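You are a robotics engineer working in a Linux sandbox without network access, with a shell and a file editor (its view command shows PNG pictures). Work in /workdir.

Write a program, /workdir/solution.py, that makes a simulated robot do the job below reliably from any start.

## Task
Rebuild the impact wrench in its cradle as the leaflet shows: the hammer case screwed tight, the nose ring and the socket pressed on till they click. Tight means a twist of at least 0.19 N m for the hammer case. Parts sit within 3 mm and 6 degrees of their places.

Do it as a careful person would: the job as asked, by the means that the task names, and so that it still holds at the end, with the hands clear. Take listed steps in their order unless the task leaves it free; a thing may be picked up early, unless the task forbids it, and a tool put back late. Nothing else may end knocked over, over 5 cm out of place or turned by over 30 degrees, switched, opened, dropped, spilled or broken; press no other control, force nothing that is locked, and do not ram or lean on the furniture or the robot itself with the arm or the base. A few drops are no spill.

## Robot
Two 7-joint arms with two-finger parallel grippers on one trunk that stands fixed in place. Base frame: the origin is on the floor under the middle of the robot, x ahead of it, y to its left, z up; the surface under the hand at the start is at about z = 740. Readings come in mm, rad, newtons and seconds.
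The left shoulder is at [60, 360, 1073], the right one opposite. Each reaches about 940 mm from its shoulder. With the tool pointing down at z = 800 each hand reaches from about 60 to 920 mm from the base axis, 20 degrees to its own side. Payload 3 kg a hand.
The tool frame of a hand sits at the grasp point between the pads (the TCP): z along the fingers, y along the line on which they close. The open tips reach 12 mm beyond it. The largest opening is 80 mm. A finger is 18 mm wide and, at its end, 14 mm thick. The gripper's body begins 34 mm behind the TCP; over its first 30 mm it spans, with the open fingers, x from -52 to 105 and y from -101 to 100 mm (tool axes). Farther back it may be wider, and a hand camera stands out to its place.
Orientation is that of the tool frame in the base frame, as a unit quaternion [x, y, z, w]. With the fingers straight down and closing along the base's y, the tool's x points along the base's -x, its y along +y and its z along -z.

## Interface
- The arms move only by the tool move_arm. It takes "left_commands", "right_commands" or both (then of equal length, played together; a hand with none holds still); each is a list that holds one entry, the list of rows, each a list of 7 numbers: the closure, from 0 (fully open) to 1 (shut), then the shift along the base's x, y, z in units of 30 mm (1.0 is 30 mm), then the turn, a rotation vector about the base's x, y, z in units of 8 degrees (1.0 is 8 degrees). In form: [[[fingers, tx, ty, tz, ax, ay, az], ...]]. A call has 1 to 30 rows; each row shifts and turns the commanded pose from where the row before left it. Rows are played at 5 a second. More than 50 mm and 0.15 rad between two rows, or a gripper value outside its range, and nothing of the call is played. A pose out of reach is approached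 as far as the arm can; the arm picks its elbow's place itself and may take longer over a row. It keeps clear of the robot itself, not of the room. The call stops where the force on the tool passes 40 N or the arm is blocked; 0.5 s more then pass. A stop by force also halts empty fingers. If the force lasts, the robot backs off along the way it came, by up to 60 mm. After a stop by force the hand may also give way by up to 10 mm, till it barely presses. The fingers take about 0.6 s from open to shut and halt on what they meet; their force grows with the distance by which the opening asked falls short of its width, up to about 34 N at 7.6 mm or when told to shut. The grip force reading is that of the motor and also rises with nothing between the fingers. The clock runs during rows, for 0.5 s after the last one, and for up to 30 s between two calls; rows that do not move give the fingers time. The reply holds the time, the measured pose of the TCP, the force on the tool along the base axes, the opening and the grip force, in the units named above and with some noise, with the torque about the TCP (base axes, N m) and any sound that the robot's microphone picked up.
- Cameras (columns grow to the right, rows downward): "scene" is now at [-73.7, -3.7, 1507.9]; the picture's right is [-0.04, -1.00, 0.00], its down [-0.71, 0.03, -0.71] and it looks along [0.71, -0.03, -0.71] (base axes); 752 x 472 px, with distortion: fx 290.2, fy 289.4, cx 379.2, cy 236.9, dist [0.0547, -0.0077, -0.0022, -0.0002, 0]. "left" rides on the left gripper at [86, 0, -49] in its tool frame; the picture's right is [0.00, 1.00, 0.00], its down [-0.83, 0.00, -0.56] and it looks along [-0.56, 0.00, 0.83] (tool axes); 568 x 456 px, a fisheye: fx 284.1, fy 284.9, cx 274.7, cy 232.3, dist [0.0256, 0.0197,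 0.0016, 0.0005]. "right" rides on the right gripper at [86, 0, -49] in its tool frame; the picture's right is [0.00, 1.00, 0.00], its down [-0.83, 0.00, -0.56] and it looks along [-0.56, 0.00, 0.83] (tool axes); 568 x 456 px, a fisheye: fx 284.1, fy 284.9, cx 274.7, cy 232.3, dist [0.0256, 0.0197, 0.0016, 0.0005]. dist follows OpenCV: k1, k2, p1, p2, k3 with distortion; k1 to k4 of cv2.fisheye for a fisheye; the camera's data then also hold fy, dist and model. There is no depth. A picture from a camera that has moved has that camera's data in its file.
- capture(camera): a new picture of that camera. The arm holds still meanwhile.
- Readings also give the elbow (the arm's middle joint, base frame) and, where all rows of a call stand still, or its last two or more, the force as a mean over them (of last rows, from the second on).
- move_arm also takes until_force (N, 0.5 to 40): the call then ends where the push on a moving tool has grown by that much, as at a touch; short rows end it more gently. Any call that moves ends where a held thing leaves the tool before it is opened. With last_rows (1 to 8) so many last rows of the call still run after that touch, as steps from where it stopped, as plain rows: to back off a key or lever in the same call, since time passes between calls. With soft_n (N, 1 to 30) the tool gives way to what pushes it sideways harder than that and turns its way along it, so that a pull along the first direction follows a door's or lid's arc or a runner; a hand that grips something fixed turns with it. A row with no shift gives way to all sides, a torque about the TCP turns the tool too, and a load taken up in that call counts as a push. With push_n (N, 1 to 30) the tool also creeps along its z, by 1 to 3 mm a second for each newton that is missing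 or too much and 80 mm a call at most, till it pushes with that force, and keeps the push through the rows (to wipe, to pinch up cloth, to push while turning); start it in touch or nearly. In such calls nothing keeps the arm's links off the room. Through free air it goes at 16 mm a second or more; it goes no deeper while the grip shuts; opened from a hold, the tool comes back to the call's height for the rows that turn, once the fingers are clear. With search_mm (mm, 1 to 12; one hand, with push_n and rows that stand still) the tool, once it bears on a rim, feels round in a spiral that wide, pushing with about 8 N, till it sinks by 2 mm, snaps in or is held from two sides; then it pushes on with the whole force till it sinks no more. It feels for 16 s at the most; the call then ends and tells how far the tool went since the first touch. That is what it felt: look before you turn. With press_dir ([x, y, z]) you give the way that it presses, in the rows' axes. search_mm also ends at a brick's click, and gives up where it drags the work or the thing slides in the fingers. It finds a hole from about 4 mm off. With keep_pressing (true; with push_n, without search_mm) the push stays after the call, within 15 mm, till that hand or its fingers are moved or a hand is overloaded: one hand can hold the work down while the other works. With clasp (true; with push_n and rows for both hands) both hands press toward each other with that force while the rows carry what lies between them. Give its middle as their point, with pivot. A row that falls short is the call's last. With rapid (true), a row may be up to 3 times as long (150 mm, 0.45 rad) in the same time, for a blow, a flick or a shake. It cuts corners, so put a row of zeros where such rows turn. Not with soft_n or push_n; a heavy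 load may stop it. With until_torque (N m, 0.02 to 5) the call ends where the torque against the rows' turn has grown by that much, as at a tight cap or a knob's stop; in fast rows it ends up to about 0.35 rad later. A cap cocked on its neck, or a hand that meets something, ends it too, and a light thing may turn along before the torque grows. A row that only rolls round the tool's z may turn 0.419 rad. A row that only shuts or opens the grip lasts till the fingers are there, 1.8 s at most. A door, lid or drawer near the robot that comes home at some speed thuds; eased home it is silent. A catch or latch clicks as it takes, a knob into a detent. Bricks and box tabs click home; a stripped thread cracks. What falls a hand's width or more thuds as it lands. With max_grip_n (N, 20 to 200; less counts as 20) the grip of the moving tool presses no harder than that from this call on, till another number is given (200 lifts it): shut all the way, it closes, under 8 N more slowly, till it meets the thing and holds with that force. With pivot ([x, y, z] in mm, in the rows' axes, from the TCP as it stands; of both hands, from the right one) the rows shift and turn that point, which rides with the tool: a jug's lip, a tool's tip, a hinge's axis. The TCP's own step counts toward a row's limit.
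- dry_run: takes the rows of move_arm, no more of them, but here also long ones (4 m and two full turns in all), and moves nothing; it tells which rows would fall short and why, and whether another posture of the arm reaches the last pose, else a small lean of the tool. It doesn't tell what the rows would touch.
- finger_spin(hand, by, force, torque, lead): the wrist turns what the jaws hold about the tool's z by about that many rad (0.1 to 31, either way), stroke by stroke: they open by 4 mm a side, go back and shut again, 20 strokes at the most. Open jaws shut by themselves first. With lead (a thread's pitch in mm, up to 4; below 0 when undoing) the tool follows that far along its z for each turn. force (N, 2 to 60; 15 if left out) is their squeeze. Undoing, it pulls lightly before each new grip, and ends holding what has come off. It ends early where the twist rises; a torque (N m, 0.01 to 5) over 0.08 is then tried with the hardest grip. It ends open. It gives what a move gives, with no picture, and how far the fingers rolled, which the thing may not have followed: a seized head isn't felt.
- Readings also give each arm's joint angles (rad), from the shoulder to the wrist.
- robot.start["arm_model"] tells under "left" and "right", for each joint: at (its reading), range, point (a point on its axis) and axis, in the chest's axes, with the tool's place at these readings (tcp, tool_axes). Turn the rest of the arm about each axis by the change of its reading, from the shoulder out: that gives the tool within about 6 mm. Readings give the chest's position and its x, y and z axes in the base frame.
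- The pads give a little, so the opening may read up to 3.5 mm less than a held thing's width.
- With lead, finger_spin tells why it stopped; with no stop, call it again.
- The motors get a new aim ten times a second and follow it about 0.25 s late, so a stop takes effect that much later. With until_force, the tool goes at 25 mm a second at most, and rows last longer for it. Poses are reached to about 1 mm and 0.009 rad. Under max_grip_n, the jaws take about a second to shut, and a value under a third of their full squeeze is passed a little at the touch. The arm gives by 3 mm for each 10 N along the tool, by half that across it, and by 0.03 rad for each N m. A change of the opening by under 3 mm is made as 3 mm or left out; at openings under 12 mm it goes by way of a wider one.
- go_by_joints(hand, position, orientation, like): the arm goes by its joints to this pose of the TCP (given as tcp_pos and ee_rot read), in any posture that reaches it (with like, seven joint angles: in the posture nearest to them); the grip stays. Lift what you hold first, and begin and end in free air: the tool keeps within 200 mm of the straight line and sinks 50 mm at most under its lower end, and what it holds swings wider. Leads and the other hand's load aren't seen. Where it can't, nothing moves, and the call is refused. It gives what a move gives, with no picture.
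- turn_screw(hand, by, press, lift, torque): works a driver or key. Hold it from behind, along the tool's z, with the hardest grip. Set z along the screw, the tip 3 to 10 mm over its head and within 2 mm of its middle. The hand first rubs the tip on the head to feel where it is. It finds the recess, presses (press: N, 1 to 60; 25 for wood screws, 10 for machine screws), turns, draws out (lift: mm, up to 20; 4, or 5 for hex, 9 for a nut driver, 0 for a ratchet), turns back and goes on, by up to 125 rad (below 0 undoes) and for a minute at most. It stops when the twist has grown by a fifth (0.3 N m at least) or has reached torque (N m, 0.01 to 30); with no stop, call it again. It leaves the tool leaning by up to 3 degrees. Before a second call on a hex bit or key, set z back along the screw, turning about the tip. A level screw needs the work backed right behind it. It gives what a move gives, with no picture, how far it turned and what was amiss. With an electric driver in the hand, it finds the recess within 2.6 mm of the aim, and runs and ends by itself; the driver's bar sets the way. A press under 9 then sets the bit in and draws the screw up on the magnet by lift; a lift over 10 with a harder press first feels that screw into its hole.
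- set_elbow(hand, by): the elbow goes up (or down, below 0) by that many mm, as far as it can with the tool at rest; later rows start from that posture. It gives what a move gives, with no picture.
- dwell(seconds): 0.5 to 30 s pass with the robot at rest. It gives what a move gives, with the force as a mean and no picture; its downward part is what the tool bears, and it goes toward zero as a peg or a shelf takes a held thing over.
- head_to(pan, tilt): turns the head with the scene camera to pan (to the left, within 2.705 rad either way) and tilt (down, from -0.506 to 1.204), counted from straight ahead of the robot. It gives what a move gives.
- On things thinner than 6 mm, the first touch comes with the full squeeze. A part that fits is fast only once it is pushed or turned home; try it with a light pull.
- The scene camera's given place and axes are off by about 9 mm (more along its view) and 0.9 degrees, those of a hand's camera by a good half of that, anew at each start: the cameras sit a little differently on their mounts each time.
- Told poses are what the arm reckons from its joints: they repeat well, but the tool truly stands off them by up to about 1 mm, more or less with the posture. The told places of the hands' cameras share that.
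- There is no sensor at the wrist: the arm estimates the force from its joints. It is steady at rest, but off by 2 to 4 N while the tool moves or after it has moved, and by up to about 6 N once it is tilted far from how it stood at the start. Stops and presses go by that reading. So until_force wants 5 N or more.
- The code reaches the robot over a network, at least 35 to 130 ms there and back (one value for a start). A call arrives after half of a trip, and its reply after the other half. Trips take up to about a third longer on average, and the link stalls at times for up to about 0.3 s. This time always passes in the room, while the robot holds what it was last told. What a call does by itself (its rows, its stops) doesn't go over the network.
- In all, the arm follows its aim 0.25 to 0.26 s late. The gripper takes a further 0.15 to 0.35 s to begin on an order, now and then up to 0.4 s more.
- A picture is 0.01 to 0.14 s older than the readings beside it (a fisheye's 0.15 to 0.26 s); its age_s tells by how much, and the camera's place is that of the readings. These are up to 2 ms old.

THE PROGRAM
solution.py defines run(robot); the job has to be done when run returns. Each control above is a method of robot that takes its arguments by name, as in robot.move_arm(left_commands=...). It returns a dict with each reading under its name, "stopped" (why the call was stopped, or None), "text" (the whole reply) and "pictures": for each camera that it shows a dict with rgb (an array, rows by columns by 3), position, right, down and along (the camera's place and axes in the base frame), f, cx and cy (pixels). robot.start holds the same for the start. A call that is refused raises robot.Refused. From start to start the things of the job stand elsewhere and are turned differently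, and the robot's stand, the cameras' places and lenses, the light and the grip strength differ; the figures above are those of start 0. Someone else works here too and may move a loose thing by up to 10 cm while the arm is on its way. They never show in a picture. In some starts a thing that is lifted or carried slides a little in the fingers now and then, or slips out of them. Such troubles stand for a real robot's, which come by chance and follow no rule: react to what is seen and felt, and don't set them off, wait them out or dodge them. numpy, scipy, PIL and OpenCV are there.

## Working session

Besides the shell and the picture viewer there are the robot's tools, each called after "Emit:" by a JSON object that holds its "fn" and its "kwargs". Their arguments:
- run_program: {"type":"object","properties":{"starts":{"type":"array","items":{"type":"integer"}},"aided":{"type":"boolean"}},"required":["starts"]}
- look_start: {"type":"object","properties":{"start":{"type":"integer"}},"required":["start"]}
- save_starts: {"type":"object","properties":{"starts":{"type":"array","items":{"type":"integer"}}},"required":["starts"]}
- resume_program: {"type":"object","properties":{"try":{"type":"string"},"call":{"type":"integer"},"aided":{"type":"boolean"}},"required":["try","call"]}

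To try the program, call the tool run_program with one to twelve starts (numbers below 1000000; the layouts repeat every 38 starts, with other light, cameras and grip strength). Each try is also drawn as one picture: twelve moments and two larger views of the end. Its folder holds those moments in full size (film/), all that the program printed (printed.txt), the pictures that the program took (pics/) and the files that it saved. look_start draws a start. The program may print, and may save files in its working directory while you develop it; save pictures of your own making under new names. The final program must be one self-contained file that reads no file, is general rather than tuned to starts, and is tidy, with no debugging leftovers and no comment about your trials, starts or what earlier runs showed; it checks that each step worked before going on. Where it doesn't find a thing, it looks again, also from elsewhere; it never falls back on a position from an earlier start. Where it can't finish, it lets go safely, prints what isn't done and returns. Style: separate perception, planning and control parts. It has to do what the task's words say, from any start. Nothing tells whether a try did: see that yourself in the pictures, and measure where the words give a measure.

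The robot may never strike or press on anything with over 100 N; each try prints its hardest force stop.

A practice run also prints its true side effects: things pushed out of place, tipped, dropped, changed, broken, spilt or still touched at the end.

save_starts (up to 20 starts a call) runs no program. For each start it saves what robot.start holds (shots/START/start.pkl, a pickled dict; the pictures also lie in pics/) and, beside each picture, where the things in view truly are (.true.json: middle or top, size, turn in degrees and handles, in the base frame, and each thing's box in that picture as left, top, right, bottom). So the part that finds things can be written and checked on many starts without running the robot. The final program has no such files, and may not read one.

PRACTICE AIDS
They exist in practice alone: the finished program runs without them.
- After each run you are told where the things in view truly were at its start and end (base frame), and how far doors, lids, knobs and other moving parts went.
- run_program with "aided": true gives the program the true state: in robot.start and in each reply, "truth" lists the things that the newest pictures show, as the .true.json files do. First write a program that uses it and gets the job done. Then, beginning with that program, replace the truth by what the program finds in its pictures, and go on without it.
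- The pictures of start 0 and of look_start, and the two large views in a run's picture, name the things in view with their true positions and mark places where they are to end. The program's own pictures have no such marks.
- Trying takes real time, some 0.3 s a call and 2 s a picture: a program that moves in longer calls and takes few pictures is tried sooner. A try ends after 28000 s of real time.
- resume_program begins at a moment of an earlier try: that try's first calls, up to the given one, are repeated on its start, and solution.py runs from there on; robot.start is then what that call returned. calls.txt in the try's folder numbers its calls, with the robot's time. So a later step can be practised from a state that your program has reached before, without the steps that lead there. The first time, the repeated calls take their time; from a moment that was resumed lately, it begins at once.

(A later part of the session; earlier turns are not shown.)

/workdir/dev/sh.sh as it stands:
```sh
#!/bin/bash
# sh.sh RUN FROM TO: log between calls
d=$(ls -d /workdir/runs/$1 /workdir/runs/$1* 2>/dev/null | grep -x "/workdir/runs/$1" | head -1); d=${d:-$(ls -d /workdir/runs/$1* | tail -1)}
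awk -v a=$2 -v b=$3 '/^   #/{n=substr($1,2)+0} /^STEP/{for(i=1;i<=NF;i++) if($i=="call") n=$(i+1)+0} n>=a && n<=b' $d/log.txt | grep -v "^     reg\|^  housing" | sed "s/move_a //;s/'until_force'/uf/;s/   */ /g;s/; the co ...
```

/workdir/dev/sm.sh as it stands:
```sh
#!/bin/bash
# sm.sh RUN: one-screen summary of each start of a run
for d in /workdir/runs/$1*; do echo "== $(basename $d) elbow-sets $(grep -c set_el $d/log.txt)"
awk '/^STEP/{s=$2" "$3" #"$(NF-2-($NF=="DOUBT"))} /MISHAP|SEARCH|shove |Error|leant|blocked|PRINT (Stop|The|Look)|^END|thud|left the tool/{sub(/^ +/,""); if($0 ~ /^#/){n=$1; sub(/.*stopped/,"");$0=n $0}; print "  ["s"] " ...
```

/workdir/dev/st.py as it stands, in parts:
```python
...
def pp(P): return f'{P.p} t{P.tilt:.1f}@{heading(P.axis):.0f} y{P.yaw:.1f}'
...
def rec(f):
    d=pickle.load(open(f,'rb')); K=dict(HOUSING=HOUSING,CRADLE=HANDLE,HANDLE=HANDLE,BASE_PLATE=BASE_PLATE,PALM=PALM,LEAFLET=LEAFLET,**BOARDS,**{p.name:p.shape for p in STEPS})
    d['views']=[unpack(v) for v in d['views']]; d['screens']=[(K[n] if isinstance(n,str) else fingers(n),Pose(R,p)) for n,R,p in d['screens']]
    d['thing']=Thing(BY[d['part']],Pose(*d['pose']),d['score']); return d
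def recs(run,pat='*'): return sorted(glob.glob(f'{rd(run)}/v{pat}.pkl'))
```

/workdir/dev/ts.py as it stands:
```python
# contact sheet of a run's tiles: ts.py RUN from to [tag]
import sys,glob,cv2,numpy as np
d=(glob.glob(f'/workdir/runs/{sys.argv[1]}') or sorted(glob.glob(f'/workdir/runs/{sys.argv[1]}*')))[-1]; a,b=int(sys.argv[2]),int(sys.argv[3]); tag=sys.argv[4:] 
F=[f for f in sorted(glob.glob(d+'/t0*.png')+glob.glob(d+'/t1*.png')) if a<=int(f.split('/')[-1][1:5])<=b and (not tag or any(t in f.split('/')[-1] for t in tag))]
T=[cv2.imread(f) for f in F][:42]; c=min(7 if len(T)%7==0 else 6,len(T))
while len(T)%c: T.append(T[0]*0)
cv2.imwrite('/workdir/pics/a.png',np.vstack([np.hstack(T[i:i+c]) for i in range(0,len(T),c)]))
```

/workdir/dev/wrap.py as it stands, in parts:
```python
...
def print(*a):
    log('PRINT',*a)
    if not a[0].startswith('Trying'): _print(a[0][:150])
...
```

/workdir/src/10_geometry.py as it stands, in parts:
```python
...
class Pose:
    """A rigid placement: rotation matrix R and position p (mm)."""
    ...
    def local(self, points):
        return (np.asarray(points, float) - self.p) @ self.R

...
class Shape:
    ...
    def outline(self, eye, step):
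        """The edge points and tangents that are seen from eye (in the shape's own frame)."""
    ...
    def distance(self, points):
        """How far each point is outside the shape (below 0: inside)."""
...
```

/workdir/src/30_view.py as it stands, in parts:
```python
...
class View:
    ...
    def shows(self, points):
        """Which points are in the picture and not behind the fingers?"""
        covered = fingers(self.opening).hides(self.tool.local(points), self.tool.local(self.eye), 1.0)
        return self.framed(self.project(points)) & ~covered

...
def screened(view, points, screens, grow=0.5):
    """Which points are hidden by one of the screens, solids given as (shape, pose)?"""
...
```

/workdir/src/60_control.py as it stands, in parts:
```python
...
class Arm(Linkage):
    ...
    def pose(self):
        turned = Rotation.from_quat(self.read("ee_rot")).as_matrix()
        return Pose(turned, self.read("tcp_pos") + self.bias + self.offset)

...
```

```bash
cd /workdir && dev/sm.sh 029
```

```text
== 029_start2 elbow-sets 0
  [0 stator #35] SEARCH left ['stator']
  [1 rotor #89] #98 in row 3 (left hand): the held thing left the tool; the commanded pose is now the measured one 
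  [1 rotor #89] MISHAP the fingers do not hold the rotor
  [1 rotor #99] SEARCH left ['rotor']
  [16 socket #444] PRINT The wrench is rebuilt.
  [16 socket #444] END call 477 t=819s cpu=121
== 029_start27 elbow-sets 0
  [1 rotor #49] MISHAP the robot refused a call (it found no way there; nothing moved)
  [1 rotor #49] MISHAP the left hand did not get to where it was sent
  [1 rotor #65] PRINT Stopping: there is no place to put the rotor down. Not built in: rotor, bearing plate, planet carrier, p
  [1 rotor #65] END call 73 t=218s cpu=65
== 029_start3 elbow-sets 0
  [5 planet #128] #138 in row 5 (left hand): the held thing left the tool; the commanded pose is now the measured one 
  [5 planet #128] MISHAP the fingers do not hold the planet gear
  [6 planet #157] SEARCH left ['planet gear']
  [6 planet #181] shove None
  [6 planet #181] MISHAP the planet gear cannot be taken as it lies
  [6 planet #185] shove None
  [6 planet #185] MISHAP the planet gear cannot be taken as it lies
  [6 planet #189] shove None
  [6 planet #189] MISHAP the planet gear cannot be taken as it lies
  [6 planet #193] shove None
  [6 planet #193] MISHAP the planet gear cannot be taken as it lies
  [6 planet #197] shove None
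  [6 planet #197] MISHAP the planet gear cannot be taken as it lies
  [6 planet #201] shove None
  [6 planet #201] MISHAP the planet gear cannot be taken as it lies
  [6 planet #205] shove None
  [6 planet #205] MISHAP the planet gear cannot be taken as it lies
  [6 planet #209] shove None
  [6 planet #209] MISHAP the planet gear cannot be taken as it lies
  [6 planet #213] shove None
  [6 planet #213] MISHAP the planet gear cannot be taken as it lies
  [6 planet #217] shove None
  [6 planet #217] MISHAP the planet gear cannot be taken as it lies
  [6 planet #221] shove None
  [6 planet #221] MISHAP the planet gear cannot be taken as it lies
  [6 planet #225] shove None
  [6 planet #225] MISHAP the planet gear cannot be taken as it lies
  [6 planet #229] shove None
  [6 planet #229] MISHAP the planet gear cannot be taken as it lies
  [6 planet #233] shove None
  [6 planet #233] MISHAP the planet gear cannot be taken as it lies
  [6 planet #237] shove None
  [6 planet #237] MISHAP the planet gear cannot be taken as it lies
  [6 planet #241] shove None
  [6 planet #241] MISHAP the planet gear cannot be taken as it lies
  [6 planet #245] shove None
  [6 planet #245] MISHAP the planet gear cannot be taken as it lies
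  [6 planet #249] shove None
  [6 planet #249] MISHAP the planet gear cannot be taken as it lies
  [6 planet #253] shove None
  [6 planet #253] MISHAP the planet gear cannot be taken as it lies
  [6 planet #257] shove None
  [6 planet #257] MISHAP the planet gear cannot be taken as it lies
  [6 planet #261] shove None
  [6 planet #261] MISHAP the planet gear cannot be taken as it lies
  [6 planet #265] shove None
  [6 planet #265] MISHAP the planet gear cannot be taken as it lies
  [6 planet #269] shove None
  [6 planet #269] MISHAP the planet gear cannot be taken as it lies
  [6 planet #273] shove None
  [6 planet #273] MISHAP the planet gear cannot be taken as it lies
  [6 planet #273] PRINT Stopping: the planet gear could not be built in. Not built in: planet gear, ring gear, cam shaft, spring
  [6 planet #273] END call 278 t=522s cpu=133
== 029_start4 elbow-sets 0
  [2 bearing #65] shove (array([713.06, 222.91, 761.68]), np.float64(55.3455170412622), array([ 20.78, -12.  ,   0.  ]))
  [2 bearing #65] MISHAP the bearing plate has moved
  [5 planet #124] #134 in row 6 (left hand): the held thing left the tool; the commanded pose is now the measured one 
  [5 planet #124] MISHAP the fingers do not hold the planet gear
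  [6 planet #152] SEARCH left ['planet gear']
  [6 planet #180] SEARCH right ['planet gear']
  [6 planet #209] SEARCH left ['planet gear']
  [6 planet #234] #243 in row 5 (left hand): the held thing left the tool; the commanded pose is now the measured one 
  [6 planet #234] MISHAP the fingers do not hold the planet gear
  [6 planet #244] SEARCH left ['planet gear']
  [15 nose #457] MISHAP the fingers do not hold the nose ring
  [16 socket #502] PRINT The wrench is rebuilt.
  [16 socket #502] END call 536 t=904s cpu=144
== 029_start5 elbow-sets 0
  [12 anvil #257] MISHAP the fingers met something on their way to the anvil
  [12 anvil #265] shove (array([ 652.09, -128.82,  762.08]), np.float64(59.21311060662246), array([-12.  ,  20.78,   0.  ]))
  [12 anvil #265] MISHAP the anvil has moved
  [12 anvil #271] MISHAP the fingers met something on their way to the anvil
  [12 anvil #279] MISHAP the fingers met something on their way to the anvil
  [12 anvil #287] MISHAP the fingers met something on their way to the anvil
  [12 anvil #295] MISHAP the fingers met something on their way to the anvil
  [14 hammer #402] #411 in row 5 (right hand): the held thing left the tool; the commanded pose is now the measured one 
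  [14 hammer #402] MISHAP the fingers do not hold the hammer case
  [14 hammer #412] SEARCH right ['hammer case']
  [15 nose #462] MISHAP the fingers do not hold the nose ring
  [16 socket #508] PRINT The wrench is rebuilt.
  [16 socket #508] END call 542 t=877s cpu=135
== 029_start7 elbow-sets 0
  [1 rotor #60] MISHAP the fingers do not hold the rotor
  [14 hammer #318] SEARCH right ['hammer case']
  [16 socket #389] PRINT The wrench is rebuilt.
  [16 socket #389] END call 424 t=753s cpu=130
```

```bash
cd /workdir && dev/sh.sh 029_start27 49 80 200; tail -3 runs/029_start27/calls.txt | cut -c1-300; grep -n "go_by" runs/029_start27/calls.txt | cut -c1-400
```

```text
STEP 1 rotor call 49 t=188s cpu=61
 #50 l22 [527.3 394.9 835.5] F[0.2 0. 0.3] w79.9 E382,1362 q-0.1,0.4 
 #52 l22 [527. 395.2 837.5] F[0. 0.2 -0.2] w79.9 E353,1362 q0.1,0.4 
 rec rotor [559.2 394.75 752.29] t89.4@177 y176.9 s0.49
 plan cost 10.2 grasp [496.97 397.61 755.27] lean 29 yaw -3 home [664.2 50.97 767.13] t0.0@0 y0.1 fall 0.0
 swing [0.16 0.23 -0.22 2.5 0.12 0.42 -0.68] > [1.09 0.39 -0.98 2.61 2.31 0.31 -2.09]
 #54 l2 [527. 395.2 837.5] F[0.2 0.4 -0.2] w23.5 E353,1362 q0.1,0.4 
 #55 go_by_ l0 [472.8 398.7 822.7] F[-0.2 1.9 -0.3] w23.5 E246,1347 q2.3,0.3 
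 #56 l5 [472. 398.5 797.6] F[-1.1 1.2 -0.4] w23.5 E219,1325 q2.4,0.4 
 reach_f rotor [558.32 394.76 752.29] t89.4@177 y176.8 s0.76
 #58 l15 {uf: 8} [495.6 397. 754.7] F[-1. 0.1 3.3] w23.5 E189,1278 q2.4,0.5 
 #59 l4 [495.4 397.1 754.7] F[-1. 0.6 3.3] w8.9 E189,1279 q2.4,0.5 
 swing [0.99 0.7 -0.84 2.49 2.43 0.5 -2.04] > [0.6 0.37 -0.1 2.01 -2.01 0.46 -0.79]
 #60 l3 [495.7 397.2 808.7] F[-0.6 1.3 -2.2] w8.9 E223,1326 q2.3,0.4 
 #61 go_by_ l0 [662.3 50.3 960.1] F[-0.4 1.8 -2.6] w8.9 E259,1337 q-2.0,0.5 
 #62 l6 [661.5 50.2 870.2] F[-1.3 1.1 -2.2] w8.9 E234,1299 q-2.2,0.5 
 held rotor [669.14 50.75 805.86] t6.1@179 y0.2 s0.52
 slid [-1.06 0. 3.38] [0. 6.15 -0.17]
 swing [0.59 0.55 -0.08 1.96 -2.18 0.54 -0.56] > [0.49 0.38 0.04 1.95 2.08 0.22 0.89]
 #65 l3 [661.9 50.2 959.7] F[0. 2.1 -2.2] w8.9 E260,1337 q-2.0,0.5 
 MISHAP the robot refused a call (it found no way there; nothing moved)
 MISHAP the left hand did not get to where it was sent
PRINT Trying again: the left hand did not get to where it was sent.
STEP 1 rotor call 65 t=207s cpu=65 DOUBT
PRINT Stopping: there is no place to put the rotor down. Not built in: rotor, bearing plate, planet carrier, planet gear, planet gear, planet gear, ring gear, cam shaft, spring seat, spring, hammer, a
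 #66 l30 {uf: 5} [662. 50.4 920.8] F[-0.9 1.2 -2.2] w7.8 E249,1322 q-2.1,0.5 
 #67 l30 {uf: 5} [661.8 50. 882. ] F[0.5 2.6 -3.2] w7.8 E238,1304 q-2.2,0.5 
 #68 l30 {uf: 5} [661.8 49.9 861.8] F[-1.7 2. 0. ] w7.8 E233,1294 q-2.2,0.5 stopped in row 18 (left hand): touch 
 #69 l4 [661.8 49.9 861.8] F[-0.9 2. -0.3] w15.7 E233,1294 q-2.2,0.5 
 #70 l9 [619.1 49.6 886.2] F[-0.3 0.8 -1.6] w15.7 E243,1324 q-2.2,0.6 
 swing [0.62 0.44 -0.05 2.1 -2.16 0.58 -0.56] > [-0.04 0.45 0.17 2. 0.79 0.8 -2.06]
 #71 l2 [619.1 49.7 886.6] F[0.2 2.2 -1.6] w79.4 E243,1324 q-2.2,0.6 
 #72 go_by_ l0 [653.7 216.8 889.2] F[-1.6 2.2 0. ] w79.4 E360,1323 q0.8,0.8 
 #73 l5 [653.6 216.9 889.1] F[-1.5 2.1 -0.1] w79.4 E360,1323 q0.8,0.8 
END call 73 t=218s cpu=65
stack 
 stator [663.81 51.41 787.5 ] t0.1
71 166.7 s move_arm
72 171.3 s go_by_joints
73 172.9 s move_arm
55:55 124.0 s go_by_joints
61:61 139.0 s go_by_joints
72:72 171.3 s go_by_joints
```

```bash
cd /workdir && dev/sh.sh 029_start5 257 325 170 | grep -v "PRINT"; python3 dev/ts.py 029_start5 257 325
```

```text
STEP 12 anvil call 257 t=425s cpu=75
 #258 r12 [652.3 -129.1 832.1] F[-0.3 0.9 1.4] w80.0 E-323,1283 q-0.3,0.7 
 #260 r23 [652.5 -129.2 832.3] F[0.1 -1.8 -0.6] w80.0 E-267,1289 q0.0,0.7 
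 rec anvil [668.24 -142.91 750.71] t94.5@139 y150.7 s0.47
 plan None
 plan None
 plan None
 plan None
 plan cost 17.8 grasp [654.57 -127.07 760.29] lean 18 yaw -44 home [567.58 -97.14 750.37] t90.0@-104 y-92.6 fall 0.0
 plan None
 plan cost 17.6 grasp [654.57 -127.07 760.29] lean 18 yaw -44 home [658.51 -288.3 759.15] t90.0@-125 y-113.0 fall 0.0
 plan None
 plan cost 17.9 grasp [654.57 -127.07 760.29] lean 18 yaw -44 home [580.11 -30.03 750.37] t90.0@-123 y-111.8 fall 0.0
 plan None
 #262 r10 [669.6 -124. 807.8] F[-0.3 0.5 0.7] w25.7 E-263,1223 q0.0,1.2 
 reach_f anvil [668.1 -143. 750.71] t94.5@139 y150.7 s0.46
 #264 r15 {uf: 8} [655.1 -126.5 760.8] F[1.5 -1.6 -0.3] w25.7 E-260,1210 q0.0,1.1 
 #265 r9 [669.8 -123.3 807.7] F[1.2 -1.4 -0.5] w25.7 E-263,1223 q0.0,1.2 
 MISHAP the fingers met something on their way to the anvil
STEP 12 anvil call 265 t=437s cpu=77
 #266 r20 [651.1 -129.1 831.9] F[1.6 -1.2 -1. ] w80.0 E-321,1284 q-0.3,0.7 
 #268 r23 [652.9 -128.8 831.7] F[1.1 -1.8 0.2] w80.0 E-264,1289 q0.0,0.7 
 rec anvil [668.29 -142.78 750.66] t94.8@139 y150.7 s0.50
 plan None
 shove (array([652.09, -128.82, 762.08]), np.float64(59.21311060662246), array([-12. , 20.78, 0. ]))
 #270 r19 [652.9 -129.1 811.6] F[1.3 -0.3 -1.1] w58.9 E-302,1276 q-0.2,0.7 
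 reach_f anvil [668.29 -142.78 750.66] t94.8@139 y150.7 s0.00
 MISHAP the anvil has moved
STEP 12 anvil call 271 t=448s cpu=79
 #272 r11 [653. -129.1 831.6] F[0. -1.2 -1.3] w80.0 E-323,1282 q-0.3,0.7 
 #274 r22 [653.2 -129.1 831.9] F[0.8 -2.1 0.1] w80.0 E-267,1289 q0.0,0.7 
 rec anvil [667.96 -142.58 751. ] t93.8@139 y150.7 s0.49
 plan None
 plan None
 plan None
 plan None
 plan cost 23.1 grasp [654.44 -126.79 761.01] lean 19 yaw -43 home [567.58 -97.14 750.37] t90.0@-104 y-92.6 fall 0.0
 plan None
 plan cost 23.0 grasp [654.44 -126.79 761.01] lean 19 yaw -43 home [658.51 -288.3 759.15] t90.0@-125 y-113.0 fall 0.0
 plan None
 plan cost 23.2 grasp [654.44 -126.79 761.01] lean 19 yaw -43 home [580.11 -30.03 750.37] t90.0@-123 y-111.8 fall 0.0
 plan None
 #276 r10 [670.6 -123.5 808.4] F[0.9 -1.4 -0.1] w30.8 E-264,1221 q0.0,1.2 
 reach_f anvil [668.05 -142.59 751. ] t93.8@139 y150.7 s0.48
 #278 r15 {uf: 8} [655.6 -126.8 761.4] F[0.7 -1.4 -0.1] w30.8 E-261,1208 q0.0,1.1 
 #279 r10 [671. -123.7 808.4] F[-0.1 0.2 -0.4] w30.8 E-264,1221 q0.0,1.2 
 MISHAP the fingers met something on their way to the anvil
STEP 12 anvil call 279 t=458s cpu=82
 #280 r20 [652.8 -128.2 833. ] F[-0.4 -1.7 -0.6] w80.0 E-318,1284 q-0.3,0.7 
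 #282 r23 [652.5 -128.7 832.6] F[0.4 0.1 0.8] w80.0 E-265,1289 q0.0,0.7 
 rec anvil [668.13 -142.83 750.81] t94.0@139 y150.6 s0.49
 plan None
 plan None
 plan None
 plan None
 plan cost 23.6 grasp [654.46 -127.04 760.34] lean 18 yaw -44 home [567.58 -97.14 750.36] t90.0@-104 y-92.7 fall 0.0
 plan None
 plan cost 23.5 grasp [654.46 -127.04 760.34] lean 18 yaw -44 home [658.51 -288.3 759.15] t90.0@-125 y-113.1 fall 0.0
 plan None
 plan cost 23.7 grasp [654.46 -127.04 760.34] lean 18 yaw -44 home [580.11 -30.03 750.36] t90.0@-123 y-111.9 fall 0.0
 plan None
 #284 r10 [670.5 -123.8 807.9] F[-1.2 0.1 -0.4] w25.4 E-262,1221 q0.0,1.2 
 reach_f anvil [668.12 -143.02 750.81] t94.0@139 y150.6 s0.47
 #286 r15 {uf: 8} [655.7 -126.9 761.1] F[1.6 -1.4 -0.3] w25.4 E-259,1208 q0.0,1.1 
 #287 r10 [670.4 -124.2 808.1] F[-1.3 0.6 -1.2] w25.4 E-262,1221 q0.0,1.2 
 MISHAP the fingers met something on their way to the anvil
STEP 12 anvil call 287 t=469s cpu=84
 #288 r20 [653.1 -127.9 832.5] F[0.7 -1.6 0.5] w79.6 E-317,1284 q-0.3,0.7 
 #290 r23 [652.9 -128.5 832.8] F[1.5 -1.8 0.2] w79.6 E-264,1289 q0.0,0.7 
 rec anvil [668.14 -142.95 750.81] t94.5@139 y150.7 s0.49
 plan None
 plan None
 plan None
 plan None
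 plan cost 23.7 grasp [654.44 -127.11 760.28] lean 18 yaw -44 home [567.58 -97.14 750.37] t90.0@-104 y-92.6 fall 0.0
 plan None
 plan cost 23.6 grasp [654.44 -127.11 760.28] lean 18 yaw -44 home [658.51 -288.3 759.15] t90.0@-125 y-113.0 fall 0.0
 plan None
 plan cost 23.8 grasp [654.44 -127.11 760.28] lean 18 yaw -44 home [580.11 -30.03 750.37] t90.0@-123 y-111.7 fall 0.0
 plan None
 #292 r10 [670. -123.2 808. ] F[-2.1 -1.4 0. ] w25.7 E-260,1222 q0.0,1.2 
 reach_f anvil [667.84 -142.91 750.81] t94.5@139 y150.7 s0.46
 #294 r15 {uf: 8} [654.6 -126.3 760.8] F[-1.1 -0.1 1.8] w25.7 E-257,1209 q0.0,1.1 
 #295 r9 [669.6 -122.8 807.6] F[0.2 -1.2 -0.3] w25.7 E-260,1222 q0.0,1.2 
 MISHAP the fingers met something on their way to the anvil
STEP 12 anvil call 295 t=479s cpu=86
 #296 r20 [653. -128.3 832.6] F[1. -1.3 1. ] w80.0 E-316,1285 q-0.3,0.7 
 #298 r23 [652.9 -128.6 832.3] F[-0.5 -0.6 0.3] w80.0 E-259,1289 q0.1,0.7 
 rec anvil [667.97 -142.96 750.9 ] t94.6@139 y150.6 s0.49
 plan None
 plan None
 plan None
 plan None
 plan cost 23.6 grasp [654.24 -127.12 760.27] lean 18 yaw -44 home [567.58 -97.14 750.36] t90.0@-104 y-92.7 fall 0.0
 plan None
 plan cost 23.5 grasp [654.24 -127.12 760.27] lean 18 yaw -44 home [658.51 -288.3 759.15] t90.0@-125 y-113.1 fall 0.0
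 plan None
 plan cost 23.7 grasp [654.24 -127.12 760.27] lean 18 yaw -44 home [580.11 -30.03 750.36] t90.0@-123 y-111.9 fall 0.0
 plan None
 #300 r10 [669.9 -123. 807.6] F[1.5 -0.5 0.9] w25.7 E-256,1223 q0.1,1.2 
 reach_f anvil [667.88 -143.03 750.89] t94.6@139 y150.6 s0.45
 #302 r15 {uf: 8} [654.6 -125.9 760.5] F[-0.5 -0.8 0.8] w25.7 E-252,1210 q0.1,1.1 
 #303 r9 [669.2 -122.9 808. ] F[0. -1.6 0.7] w25.7 E-256,1223 q0.1,1.2 
 MISHAP the fingers met something on their way to the anvil
STEP 12 anvil call 303 t=491s cpu=88
 #304 r20 [652.3 -128.3 832.4] F[-0.4 0.1 0.9] w79.6 E-315,1285 q-0.3,0.7 
 #306 r23 [653.1 -128.6 832.6] F[0.5 -1.6 -0.2] w79.6 E-259,1288 q0.1,0.7 
 rec anvil [668.19 -142.78 750.84] t94.3@139 y150.4 s0.50
 plan None
 plan None
 plan None
 plan None
 plan cost 23.6 grasp [654.47 -126.98 760.31] lean 18 yaw -43 home [567.58 -97.14 750.36] t90.0@-104 y-92.9 fall 0.0
 plan None
 plan cost 23.5 grasp [654.47 -126.98 760.31] lean 18 yaw -43 home [658.51 -288.3 759.15] t90.0@-125 y-113.3 fall 0.0
 plan None
 plan cost 23.7 grasp [654.47 -126.98 760.31] lean 18 yaw -43 home [580.11 -30.03 750.36] t90.0@-123 y-112.1 fall 0.0
 plan None
 #308 r10 [670.7 -123.3 808.3] F[-0.4 -0.9 0.5] w25.4 E-256,1221 q0.1,1.2 
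 reach_f anvil [667.95 -142.77 750.83] t94.3@139 y150.5 s0.44
 #310 r15 {uf: 8} [655.3 -126. 760.1] F[-1.1 -1.4 0. ] w25.4 E-253,1208 q0.1,1.1 
 #311 r4 [655.2 -126. 760.1] F[-1.9 -1.5 0.2] w16.8 E-253,1208 q0.1,1.1 
 #312 r24 [560.5 -114.9 780.8] F[1.7 -2.6 -0.3] w16.8 E-254,1298 q-0.8,0.6 
 #313 r17 {uf: 5} [560.6 -115. 761.2] F[-0.5 -0.2 1. ] w16.8 E-248,1286 q-0.8,0.6 stopped in row 17 (right hand): touch 
 #314 r4 [560.7 -115. 761.2] F[-0.1 -0.1 0.7] w23.8 E-248,1286 q-0.8,0.6 
 #315 r9 [551.2 -99.3 807.4] F[0.4 -1.5 -2. ] w23.8 E-256,1312 q-0.7,0.6 
STEP 12 anvil call 315 t=507s cpu=90
 #316 r18 [562.9 -117.3 832.8] F[0.9 0. 1.8] w80.0 E-297,1327 q-0.2,0.5 
 #318 r22 [563.1 -117.7 832.7] F[0.6 -0.9 0.7] w80.0 E-348,1316 q-0.5,0.6 
 rec anvil [570.77 -97.55 750.57] t92.9@-106 y-112.3 s0.48
 plan None
 plan None
 plan None
 plan None
 plan cost 7.8 grasp [564.56 -119.84 752.84] lean 3 yaw 74 home [578.13 -32.04 750.33] t90.0@-124 y-130.3 fall 0.0
 plan cost 10.7 grasp [563.47 -54.17 756.46] lean 30 yaw 56 home [665.46 0.23 871.18] t0.0@0 y89.8 fall 0.0
 #320 r17 [564.1 -122.2 802.2] F[0.4 -2.3 0.4] w30.8 E-315,1310 q-0.3,0.4 
 reach_f anvil [571.13 -97.52 750.57] t92.9@-106 y-112.3 s0.50
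 #322 r15 {uf: 8} [565.1 -119.5 752.6] F[-0.6 -0.3 2.5] w30.4 E-304,1280 q-0.3,0.4 
 #323 r4 [565.6 -119.6 752.7] F[0.8 -1.5 2.1] w16.8 E-305,1280 q-0.3,0.4 
 #324 r9 [565.1 -51.1 772.5] F[-0.3 -0.5 -1.9] w16.8 E-262,1278 q-0.2,0.5 
 #325 r17 {uf: 5} [565.9 -51. 753.5] F[-0.1 -0.6 1. ] w16.8 E-258,1266 q-0.3,0.5 stopped in row 15 (right hand): touch 
```

View /workdir/pics/a.png

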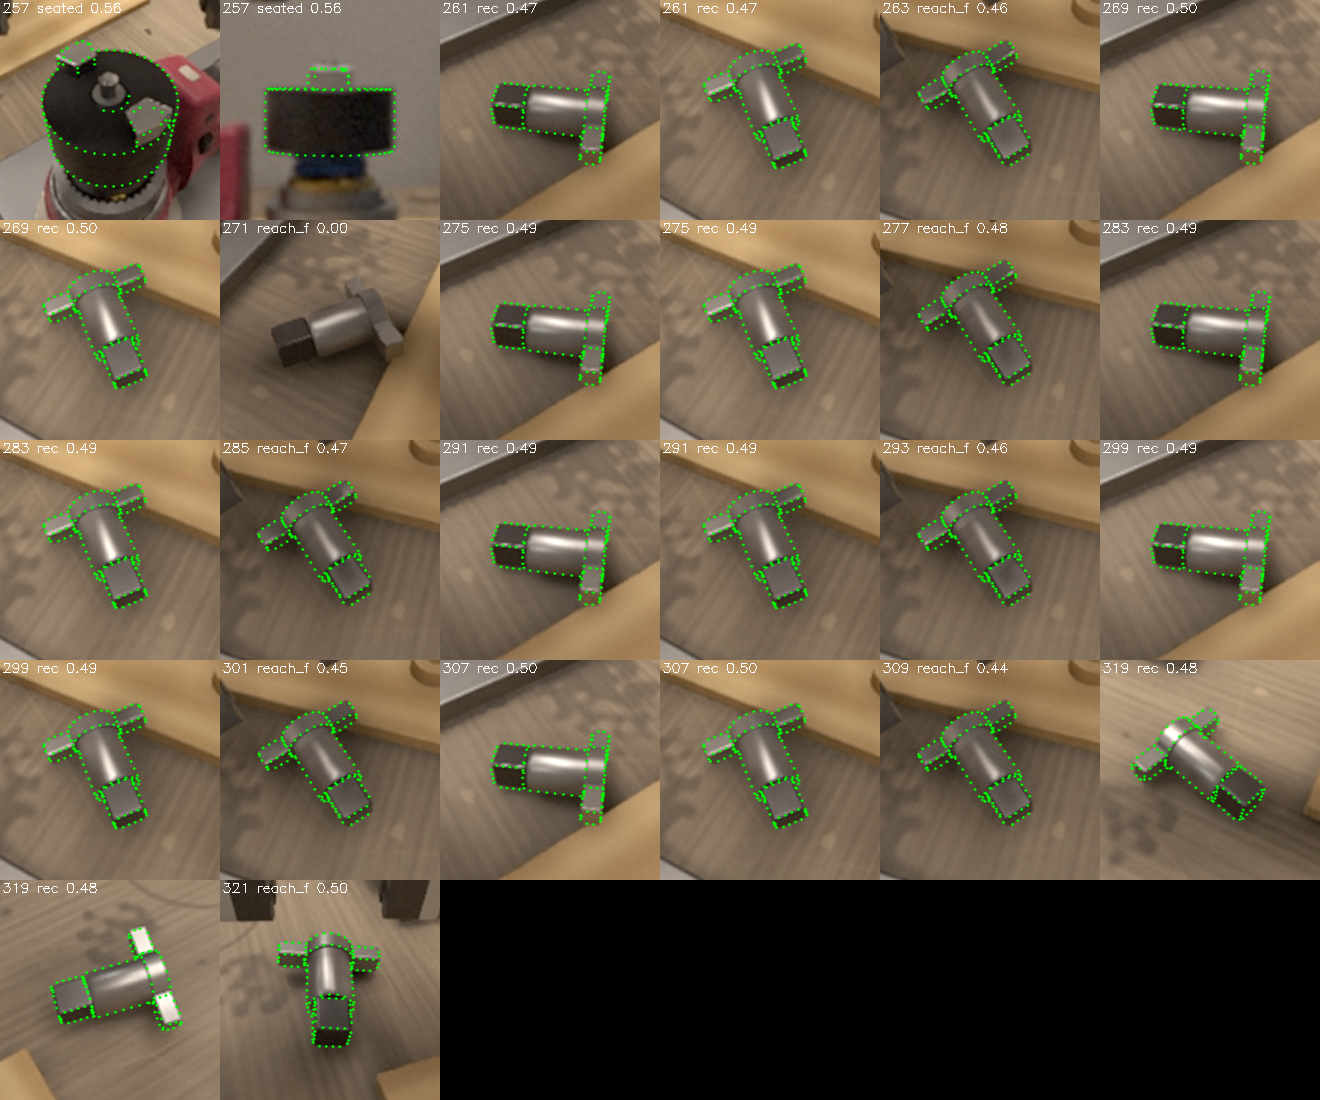

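```bash
cd /workdir/dev && cat > t49.py <<'EOF'
from st import *
for run,n in (('029_start5','0271'),('029_start4','007[0-3]')):
  for f in recs(run,n+'*reach*'):
    d=rec(f); v=d['views'][0]; th=d['thing']; print(f,th.score,v.eye,pp(v.tool),pp(th.pose),Pose(*d['prior']).p)
    P=th.pose(th.part.shape.outline(th.pose.local(v.eye),2)[0]); print(' shows',v.shows(P).mean(),[ (i,round(float(screened(v,P,[s]).mean()),2)) for i,s in enumerate(d['screens'])],len(d['screens']))
    for s,p in d['screens']: print('  ',p.p,s.distance(p.local(v.eye)[None]))
EOF
python3 t49.py; sed -n 135,222p ../src/10_geometry.py; ./sh.sh 029_start4 65 90 170
```

```text
/workdir/runs/029_start5/v0271_reach_f.pkl 0.0 [ 580.61 -168.21  863.11] [ 652.22 -129.13  811.68] t179.8@-153 y23.8 [ 668.29 -142.78  750.66] t94.8@139 y150.7 [ 668.29 -142.78  750.66]
 shows 1.0 [(0, 1.0), (1, 0.0), (2, 0.0), (3, 0.0), (4, 0.0), (5, 0.0), (6, 0.0), (7, 0.0), (8, 0.0), (9, 0.0), (10, 0.0), (11, 0.0), (12, 0.0), (13, 0.0), (14, 0.0), (15, 0.0)] 16
   [ 668.29 -142.78  750.66] [126.97]
   [664.26   0.05 771.79] [175.38]
   [664.27   0.12 766.39] [186.01]
   [664.3    0.08 804.35] [170.43]
   [664.85  -0.1  816.94] [174.22]
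   [658.75 -10.47 821.17] [172.41]
   [665.17  -0.44 816.19] [166.87]
   [665.44   0.22 830.89] [172.18]
   [665.22   0.48 835.84] [174.52]
   [665.79  -0.13 837.52] [174.96]
   [665.71   0.35 848.64] [165.41]
   [707.98 264.16 739.87] [340.65]
   [ 695.42 -259.14  739.79] [111.43]
   [664.29   0.08 814.48] [148.67]
   [664.29   0.08 814.48] [167.57]
   [664.29   0.08 814.48] [204.82]
/workdir/runs/029_start4/v0071_reach_f.pkl 0.0 [756.81 298.15 858.4 ] [713.22 223.36 811.49] t179.8@112 y-16.3 [713.06 222.91 760.91] t180.0@172 y-15.9 [713.06 222.91 760.91]
 shows 1.0 [(0, 0.0), (1, 0.0), (2, 0.0), (3, 0.0), (4, 0.0), (5, 0.0), (6, 1.0), (7, 0.25), (8, 0.0), (9, 0.0), (10, 0.0), (11, 0.0)] 12
   [600.36 197.99 748.95] [187.56]
   [676.39 286.85 749.58] [98.27]
   [785.12 294.8  753.81] [97.79]
   [775.36 256.82 753.94] [102.92]
   [775.53 335.1  753.84] [101.64]
   [711.4  149.36 745.86] [172.77]
   [713.06 222.91 760.91] [115.98]
   [700.11 265.08 739.88] [102.26]
   [ 726.06 -243.11  739.82] [449.18]
   [665.15   0.13 814.73] [245.82]
   [665.15   0.13 814.73] [283.47]
   [665.15   0.13 814.73] [254.43]
                points.append(low + (high - low) * ((np.arange(n) + 0.5) / n)[:, None])
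                tangents.append(np.tile(unit(high - low), (n, 1)))
        points, tangents = np.vstack(points), np.vstack(tangents)
        seen = ~self.hides(points, eye, -0.35)
        return points[seen], tangents[seen]

    def hides(self, points, eye, grow=0.0):
        """For each point: does the shape, grown by some mm, lie between it and the eye?"""
        ray = eye - points + 1e-7
        hidden = np.zeros(len(points), bool)
        if len(self.tubes):
            r_in, r_out, z0, z1, x, y = self.tubes.T[:, :, None]
            ta, tb = (z0 - grow - points[:, 2]) / ray[:, 2], (z1 + grow - points[:, 2]) / ray[:, 2]
            px, py = points[:, 0] - x, points[:, 1] - y
            a = ray[:, 0] ** 2 + ray[:, 1] ** 2
            nearest = -(px * ray[:, 0] + py * ray[:, 1]) / a
            miss = px * px + py * py - nearest * nearest * a
            outer = np.sqrt(np.maximum((r_out + grow) ** 2 - miss, 0) / a)
            inner = np.sqrt(np.maximum(np.where(r_in > 0, (r_in - grow) ** 2, 0) - miss, 0) / a)
            first = np.maximum(np.maximum(np.minimum(ta, tb), nearest - outer), 0)
            last = np.minimum(np.minimum(np.maximum(ta, tb), nearest + outer), 1)
            in_wall = (first < nearest - inner) | (last > nearest + inner)
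            hidden |= ((last > first) & in_wall).any(0)
        if len(self.boxes):
            middle, half = self.boxes[:, :1], self.boxes[:, 1:] + grow
            ta, tb = (middle - half - points) / ray, (middle + half - points) / ray
            first = np.maximum(np.minimum(ta, tb).max(-1), 0)
            hidden |= (np.minimum(np.maximum(ta, tb).min(-1), 1) > first).any(0)
        return hidden

    def distance(self, points):
        """How far each point is outside the shape (below 0: inside)."""
        best = np.full(len(points), np.inf)
        if len(self.tubes):
            r_in, r_out, z0, z1, x, y = self.tubes.T[:, :, None]
            r = np.hypot(points[:, 0] - x, points[:, 1] - y)
            a = np.maximum(r - r_out, np.where(r_in > 0, r_in - r, -np.inf))
            b = np.maximum(points[:, 2] - z1, z0 - points[:, 2])
            outside = np.hypot(np.maximum(a, 0), np.maximum(b, 0))
            best = (outside + np.minimum(np.maximum(a, b), 0)).min(0)
        if len(self.boxes):
            q = np.abs(points - self.boxes[:, :1]) - self.boxes[:, 1:]
            outside = np.linalg.norm(np.maximum(q, 0), axis=-1)
            best = np.minimum(best, (outside + np.minimum(q.max(-1), 0)).min(0))
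        return best

    def surface(self, step):
        """Points all over the shape, step mm apart at most."""
        def span(low, high):
            return np.linspace(low, high, 2 + int((high - low) / step))

        points = []
        for r_in, r_out, z0, z1, x, y in self.tubes:
            for r, z in [(r_out, z) for z in span(z0, z1)] + list(product(span(r_in, r_out)[:-1], (z0, z1))):
                a = np.linspace(0, 2 * np.pi, 6 + int(2 * np.pi * r / step), endpoint=False)
                points.append(np.c_[x + r * np.cos(a), y + r * np.sin(a), np.full(len(a), z)])
        for middle, half in self.boxes:
            for k in range(3):
                sides = [(-h, h) if i == k else span(-h, h) for i, h in enumerate(half)]
                points.append(middle + np.stack(np.meshgrid(*sides), -1).reshape(-1, 3))
        return np.unique(np.vstack(points).round(3), axis=0)

    @cached_property
    def skin(self):
        return self.surface(4.0)

    @cached_property
    def coarse_skin(self):
        return self.surface(12.0)

    @cached_property
    def fine_skin(self):
        return self.surface(1.9)

    @cached_property
    def height(self):
        return float(self.skin[:, 2].max())

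    @cached_property
    def middle(self):
        return (self.skin[:, 2].min() + self.height) / 2 * UP

    @cached_property
    def radius(self):
        return float(np.linalg.norm(self.skin - self.middle, axis=1).max())
STEP 2 bearing plate call 65 t=175s cpu=45
 #66 l16 [713.8 222.6 833. ] F[1.6 1.4 0.3] w79.8 E279,1267 q0.2,0.7 
 #68 l23 [713.7 222.8 832.6] F[1. 1.9 0.1] w79.8 E338,1266 q-0.2,0.7 
 rec bearing [713.06 222.91 760.91] t180.0@172 y-15.9 s0.49
 plan None
 shove (array([713.06, 222.91, 761.68]), np.float64(55.3455170412622), array([20.78, -12. , 0. ]))
 #70 l7 [713.4 222.8 811.7] F[0.9 0.5 0.9] w55.7 E337,1256 q-0.2,0.7 
 reach_f bearing [713.06 222.91 760.91] t180.0@172 y-15.9 s0.00
 MISHAP the bearing plate has moved
PRINT Trying again: the bearing plate has moved.
STEP 2 bearing plate call 71 t=184s cpu=46
 #72 l27 [713.4 222.8 832.3] F[0.8 0.5 0.2] w79.8 E259,1264 q0.3,0.8 
 #74 l23 [713.5 222.5 832.4] F[1.2 1.4 1. ] w79.8 E319,1268 q-0.1,0.7 
 rec bearing [713.11 222.65 749.31] t0.0@-79 y0.0 s0.56
 plan cost 3.7 grasp [713.11 222.65 765.31] lean 0 yaw -64 home [665.22 0.15 804.23] t0.0@0 y30.1 fall 7.1
 #76 l10 [713.7 222.5 815.1] F[0.1 0.9 1.7] w61.8 E304,1260 q0.0,0.7 
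 reach_f bearing [713.42 222.69 749.31] t0.0@-60 y0.0 s0.53
 #78 l15 {uf: 8} [713.4 222.3 764.8] F[-0.4 -0.1 1.6] w61.8 E301,1232 q-0.0,0.6 
 #79 l4 [713.4 222.3 764.8] F[-0.4 0. 1.6] w47.6 E301,1232 q-0.0,0.6 
 #80 l17 [665.7 0.4 862.2] F[1.1 2.1 0.1] w47.6 E211,1255 q0.1,0.9 
 held bearing [665.6 0.96 846.44] t0.7@-43 y30.0 s0.58
 slid [-0.27 -0.04 0.11] [0.01 0.43 0. ]
 #83 l5 [665.5 0.6 850.6] F[0.6 1.5 0.9] w47.6 E211,1251 q0.1,0.8 
 #84 l4 [665.4 -0.7 850.3] F[1.2 1.2 1.2] w47.6 E210,1251 q0.1,0.8 
 #85 l21 {uf: 6} [665.3 -0.8 827.7] F[-0.4 1.6 5.7] w47.6 E207,1239 q0.1,0.8 
 #86 l4 [665.3 -0.8 827.7] F[0.8 0.8 2.1] w54.5 E207,1239 q0.1,0.8 
 #87 l9 [664.1 -0.7 875.3] F[1. 0. -0.3] w54.5 E215,1262 q0.1,0.9 
 seated bearing [664.49 0.17 804.72] t0.8@131 y30.0 s0.55
 off [-0.73 0.01 0.49]
STEP 3 planet carrier call 89 t=207s cpu=50
 #90 l13 [711. 145.6 827.6] F[0.2 1.1 0.2] w80.0 E247,1252 q0.2,0.8 
```

```bash
cd /workdir && dev/sh.sh 029_start4 457 502 150 | grep -v PRINT; echo; dev/sh.sh 029_start5 462 480 150| grep -v PRINT; echo; dev/sh.sh 029_start7 60 90 150| grep -v PRINT
```

```text
STEP 15 nose ring call 457 t=779s cpu=129
 #458 r20 [802.5 -286. 832.5] F[0.1 -1. 0.6] w80.0 E-365,1197 q-0.3,1.0 
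 #460 r23 [802.5 -286.5 832.3] F[-0.5 -0.1 1.1] w80.0 E-317,1201 q0.1,0.9 
 rec nose ri [801.86 -286.4 749.39] t0.0@60 y120.0 s0.61
 plan cost 1.5 grasp [801.86 -286.4 761.39] lean 0 yaw 45 home [665.5 0.23 889.73] t0.0@0 y120.1 fall 0.7
 #462 r17 [802.8 -286.5 811.5] F[-0.8 0.2 2.1] w62.1 E-347,1189 q-0.1,0.9 
 reach_f nose ri [801.99 -286.77 749.39] t0.0@-163 y120.0 s0.56
 #464 r15 {uf: 8} [802.3 -286.6 761.6] F[0.6 -0.3 1.8] w62.1 E-346,1159 q-0.1,0.9 
 #465 r4 [802.2 -286.5 761.9] F[-0.5 -0.4 3.3] w44.4 E-346,1159 q-0.1,0.9 
 #466 r4 [802.2 -286.5 761.9] F[-0.4 -0.3 1.1] w54.5 E-346,1159 q-0.1,0.9 
 MISHAP the fingers do not hold the nose ring
STEP 15 nose ring call 466 t=791s cpu=131
 #467 r12 [802.3 -285.8 832.1] F[0.5 -0.4 0.6] w79.5 E-365,1197 q-0.3,1.0 
 #469 r23 [802.1 -285.4 832.4] F[0.1 -0.1 1. ] w79.5 E-317,1202 q0.1,0.9 
 rec nose ri [801.78 -286.57 749.08] t0.0@160 y120.1 s0.60
 plan cost 1.4 grasp [801.78 -286.57 761.22] lean 0 yaw 70 home [665.5 0.23 889.73] t0.0@0 y105.1 fall 0.0
 #471 r20 [802.2 -286.1 812. ] F[0.1 -0.1 0. ] w62.6 E-358,1188 q-0.2,0.9 
 reach_f nose ri [801.93 -286.42 749.08] t0.0@-126 y120.1 s0.54
 #473 r15 {uf: 8} [802.5 -285.5 761.9] F[-0.3 0. 2.4] w62.6 E-356,1157 q-0.2,0.9 
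 #474 r4 [802.5 -285.4 762. ] F[0.3 0. 2.6] w46.1 E-356,1157 q-0.2,0.9 
 #475 r21 [665.9 0.9 927.7] F[1.8 0.2 1.8] w46.1 E-257,1278 q-0.2,1.0 
 held nose ri [663.88 -1.09 914.64] t2.2@-123 y104.8 s0.32
 slid [1.57 -0.07 0.06] [-0.06 -2.19 -0.04]
 #478 r6 [668. 2.8 915.8] F[-0.2 0.1 0.4] w49.3 E-250,1266 q-0.2,1.0 
 #479 r14 {uf: 6} [668.3 2.9 909.3] F[0.1 -0.6 1.2] w49.3 E-250,1263 q-0.2,1.0 stopped in row 9 (right hand): touch 
 #480 r4 [668.4 2.9 909.3] F[0.2 -0.5 1.2] w55.1 E-250,1263 q-0.2,1.0 
 #481 r10 [669.6 5. 958.6] F[-0.9 -0.6 -0.1] w55.1 E-253,1277 q-0.2,1.1 
 #482 r9 [664.9 0.6 927.2] F[1. -0.5 2.2] w37.1 E-263,1278 q-0.2,1.0 
 #483 r24 {uf: 33} [666.1 0.5 911.8] F[-7. -4.9 26.1] w37.7 E-262,1271 q-0.2,1.0 {'heard': 'snap'}
 , tilt: [0.0, 0.75] | heard: snap
 #484 r10 [666.1 0.5 950.7] F[0.3 -0.6 1.4] w37.1 E-265,1284 q-0.2,1.0 
 seated nose ri [665.14 -0.87 889.2 ] t0.2@-64 y105.1 s0.65
 off [-0.36 -1.1 -0.53]
STEP 16 socket call 486 t=824s cpu=134
 #487 r9 [665.7 -0.4 982. ] F[-0.1 0.7 1.3] w80.0 E-272,1292 q-0.2,1.1 
 #489 r23 [665.7 -0.8 981.7] F[0.2 -0.4 1.8] w80.0 E-241,1296 q-0.0,1.1 
 drive anvil [666.11 -0.46 871.54] t0.4@121 y89.2 s0.45
 #491 r23 [736.8 -356.1 835.9] F[0.1 -0.8 1.6] w80.0 E-398,1260 q-0.2,0.8 
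 #493 r23 [737. -355.6 835.7] F[0.7 -0.6 0. ] w80.0 E-339,1263 q0.1,0.8 
 rec socket [733.28 -374.53 752.98] t67.4@79 y79.3 s0.61
 groove 0.056
 groove 0.117
 plan None
 plan None
 plan None
 plan None
 plan cost 8.3 grasp [738.54 -346.4 764.89] lean 23 yaw 79 home [579.06 -21.49 753.4 ] t90.0@-147 y-146.8 fall 0.0
 plan cost 9.5 grasp [555.8 -36.66 756.46] lean 30 yaw 33 home [665.95 -0.19 901.73] t0.0@0 y-0.8 fall 0.0
 #495 r21 [735.7 -365.1 812.2] F[-0.2 -0.6 3.5] w40.0 E-464,1238 q0.1,0.7 
 reach_f socket [740.03 -339.3 767.58] t112.6@-101 y-100.5 s0.47
 #497 r15 {uf: 8} [740.1 -345.7 764.8] F[-0.1 0.6 2.8] w40.0 E-458,1207 q0.0,0.6 
 #498 r4 [740.1 -345.7 764.8] F[0.2 0.7 2.6] w27.0 E-458,1207 q0.0,0.6 
 #499 r25 [573.4 -25.3 773. ] F[-0.5 0.2 0.4] w27.0 E-229,1270 q-0.1,0.5 
 #500 r17 {uf: 5} [573.9 -25.1 753.7] F[-0.3 0.4 1.6] w27.0 E-225,1258 q-0.1,0.5 stopped in row 16 (right hand): touch 
 #501 r4 [573.9 -25. 753.7] F[-0.2 0.4 1.5] w33.1 E-225,1258 q-0.1,0.5 
 #502 r9 [573.7 -25.8 803.8] F[0.6 1.2 1.3] w33.1 E-237,1287 q-0.1,0.6 
STEP 16 socket call 502 t=847s cpu=138

STEP 15 nose ring call 462 t=760s cpu=120
 #463 r20 [772.8 -302. 831.1] F[0.8 -2.6 0. ] w79.6 E-354,1231 q-0.1,0.8 
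 #465 r22 [772.7 -301.6 831. ] F[0.6 -0.6 -0.1] w79.6 E-409,1217 q-0.5,0.9 
 rec nose ri [771.54 -302.3 748.94] t0.0@38 y-160.0 s0.57
 plan cost 1.4 grasp [771.54 -302.3 761.18] lean 0 yaw 53 home [664.76 0.27 889.48] t0.0@0 y-165.2 fall 0.3
 #467 r19 [773.1 -301.7 810.7] F[-0.1 -0.6 -0.3] w62.4 E-363,1218 q-0.2,0.8 
 reach_f nose ri [771.69 -302.51 748.95] t0.0@-140 y-160.0 s0.56
 #469 r15 {uf: 8} [772.5 -302.1 761.1] F[-0.2 -0.6 1.8] w62.4 E-362,1190 q-0.2,0.8 
 #470 r4 [772.8 -302.5 761.2] F[1.6 -1.5 1.8] w51.5 E-361,1190 q-0.2,0.8 stopped in row 1 (right hand): the force on the tool passed its limit at 40 N
 #471 r4 [772.6 -302.4 761.2] F[1.6 -0.1 -0.4] w61.6 E-361,1190 q-0.2,0.8 
 MISHAP the fingers do not hold the nose ring
STEP 15 nose ring call 471 t=771s cpu=122
 #472 r14 [772.3 -302.5 831.6] F[0.7 -1.1 -1.2] w79.6 E-337,1233 q-0.0,0.8 
 #474 r22 [772.1 -302.4 831.5] F[1.3 -0.1 0.3] w79.6 E-392,1224 q-0.4,0.9 
 rec nose ri [770.27 -300.59 749.09] t0.0@125 y0.1 s0.59
 plan cost 1.5 grasp [770.27 -300.59 761.19] lean 0 yaw 20 home [664.76 0.27 889.48] t0.0@0 y29.8 fall 0.4
 #476 r20 [770.4 -301.4 811. ] F[1.8 -1.9 -0.3] w62.4 E-345,1223 q-0.1,0.8 
 reach_f nose ri [770.36 -300.33 749.09] t0.0@-156 y0.1 s0.59
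 #478 r15 {uf: 8} [771. -300. 761.1] F[1.5 -1.4 1.2] w62.4 E-343,1193 q-0.1,0.7 
 #479 r4 [771.1 -299.5 761. ] F[0.8 -1.1 3.4] w46.0 E-343,1193 q-0.1,0.8 
 #480 r20 [665.4 0.9 926.8] F[0.6 0.7 1.2] w45.6 E-254,1278 q-0.2,1.0 
 held nose ri [664.48 0.76 913.89] t1.4@50 y29.6 s0.21
 slid [-0.09 0.01 0.52] [-0.06 1.12 0. ]

 #60 l9 [646. 468.2 806.3] F[1. 0.1 0.4] w16.2 E322,1272 q0.1,0.8 
STEP 1 rotor call 60 t=185s cpu=55
 #61 l24 [649.9 465. 836.7] F[0. -0.1 -0.3] w80.0 E273,1280 q0.7,0.8 
 #63 l22 [649.4 464.6 836.9] F[0.5 0.7 -0.3] w80.0 E338,1304 q0.4,0.7 
 rec rotor [675.3 442.85 752.44] t89.2@140 y139.5 s0.59
 plan cost 8.7 grasp [628.08 483.14 755.26] lean 29 yaw -40 home [664.96 -0.01 767.26] t0.0@0 y0.2 fall 0.0
 #65 l11 [609.5 499.6 798.1] F[-0.1 -0.4 -0.4] w23.0 E430,1309 q1.2,0.4 
 reach_f rotor [674.99 442.95 752.45] t89.2@140 y139.5 s0.75
 #67 l15 {uf: 8} [627. 484.7 755.1] F[-0.4 1.2 1.2] w23.0 E436,1276 q1.3,0.3 
 #68 l4 [626.3 483.5 755.1] F[0.5 -0.1 -0.3] w14.6 E435,1276 q1.3,0.3 stopped in row 1 (left hand): the force on the tool passed its limit at 40 N (th
 #69 l4 [626.4 483.7 755.1] F[0.9 0.1 -0.3] w24.5 E436,1276 q1.3,0.3 
 MISHAP the fingers do not hold the rotor
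STEP 1 rotor call 69 t=195s cpu=57
 #70 l18 [651.7 464.9 837.4] F[0.7 -0.1 -0.7] w79.8 E321,1299 q0.5,0.7 
 #72 l23 [651.9 464.7 837.5] F[0.8 -2.3 -1.5] w79.8 E379,1310 q0.1,0.6 
 rec rotor [677.37 444.48 752.54] t89.4@143 y142.6 s0.52
 plan cost 14.8 grasp [628. 482.23 755.27] lean 29 yaw -37 home [664.96 -0.01 767.26] t0.0@0 y0.2 fall 0.0
 #74 l18 [608.3 498.1 798.1] F[3.3 -0.5 -0.9] w22.9 E440,1309 q1.2,0.3 
 reach_f rotor [677.35 444.7 752.54] t89.4@143 y142.6 s0.77
 #76 l15 {uf: 8} [628.1 483.8 755.1] F[1. 0.1 1.5] w23.0 E447,1275 q1.3,0.3 
 #77 l4 [628.3 483.9 755.2] F[0.6 0.2 1.4] w9.1 E447,1274 q1.3,0.3 
 swing [-0.41 0.66 0.22 2.09 1.27 0.28 -2.12] > [0.64 0.5 -0.06 1.9 -1.96 0.52 -0.79]
 #78 l3 [628.5 483.4 808.9] F[1. 0.3 -3. ] w9.1 E430,1309 q1.2,0.3 
 #79 go_by_ l0 [662. -0. 924.9] F[0.3 1.5 -3. ] w9.1 E233,1311 q-2.0,0.5 
 #80 l6 [662. 0.5 870.1] F[0.9 0.8 -4.2] w9.1 E218,1285 q-2.1,0.6 
 held rotor [663.83 0.29 806.86] t0.8@-53 y-0.2 s0.61
 slid [-1.41 0. 0.48] [0.02 -0.55 0.93]
 #83 l5 [662.5 0.9 859.7] F[-0.1 0.6 -2.4] w9.0 E215,1279 q-2.1,0.6 
 #84 l26 {uf: 6} [662.7 0.5 829.9] F[0.6 -0.1 0.6] w9.0 E207,1262 q-2.1,0.6 
 #85 l4 [662.2 1. 828.5] F[0.5 0.9 -1.1] w16.0 E206,1262 q-2.1,0.6 
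 #86 l9 [619.1 0.7 852.9] F[0.6 -0.5 -1.6] w16.0 E214,1295 q-2.1,0.7 
 seated rotor [665.54 0.61 767.34] t0.2@-145 y0.2 s0.49
 off [0.57 0.62 0.08]
STEP 2 bearing plate call 88 t=219s cpu=59
 #89 l17 [605.9 218.2 831. ] F[1. 0.7 -0.8] w79.8 E374,1317 q-0.4,0.6 
```

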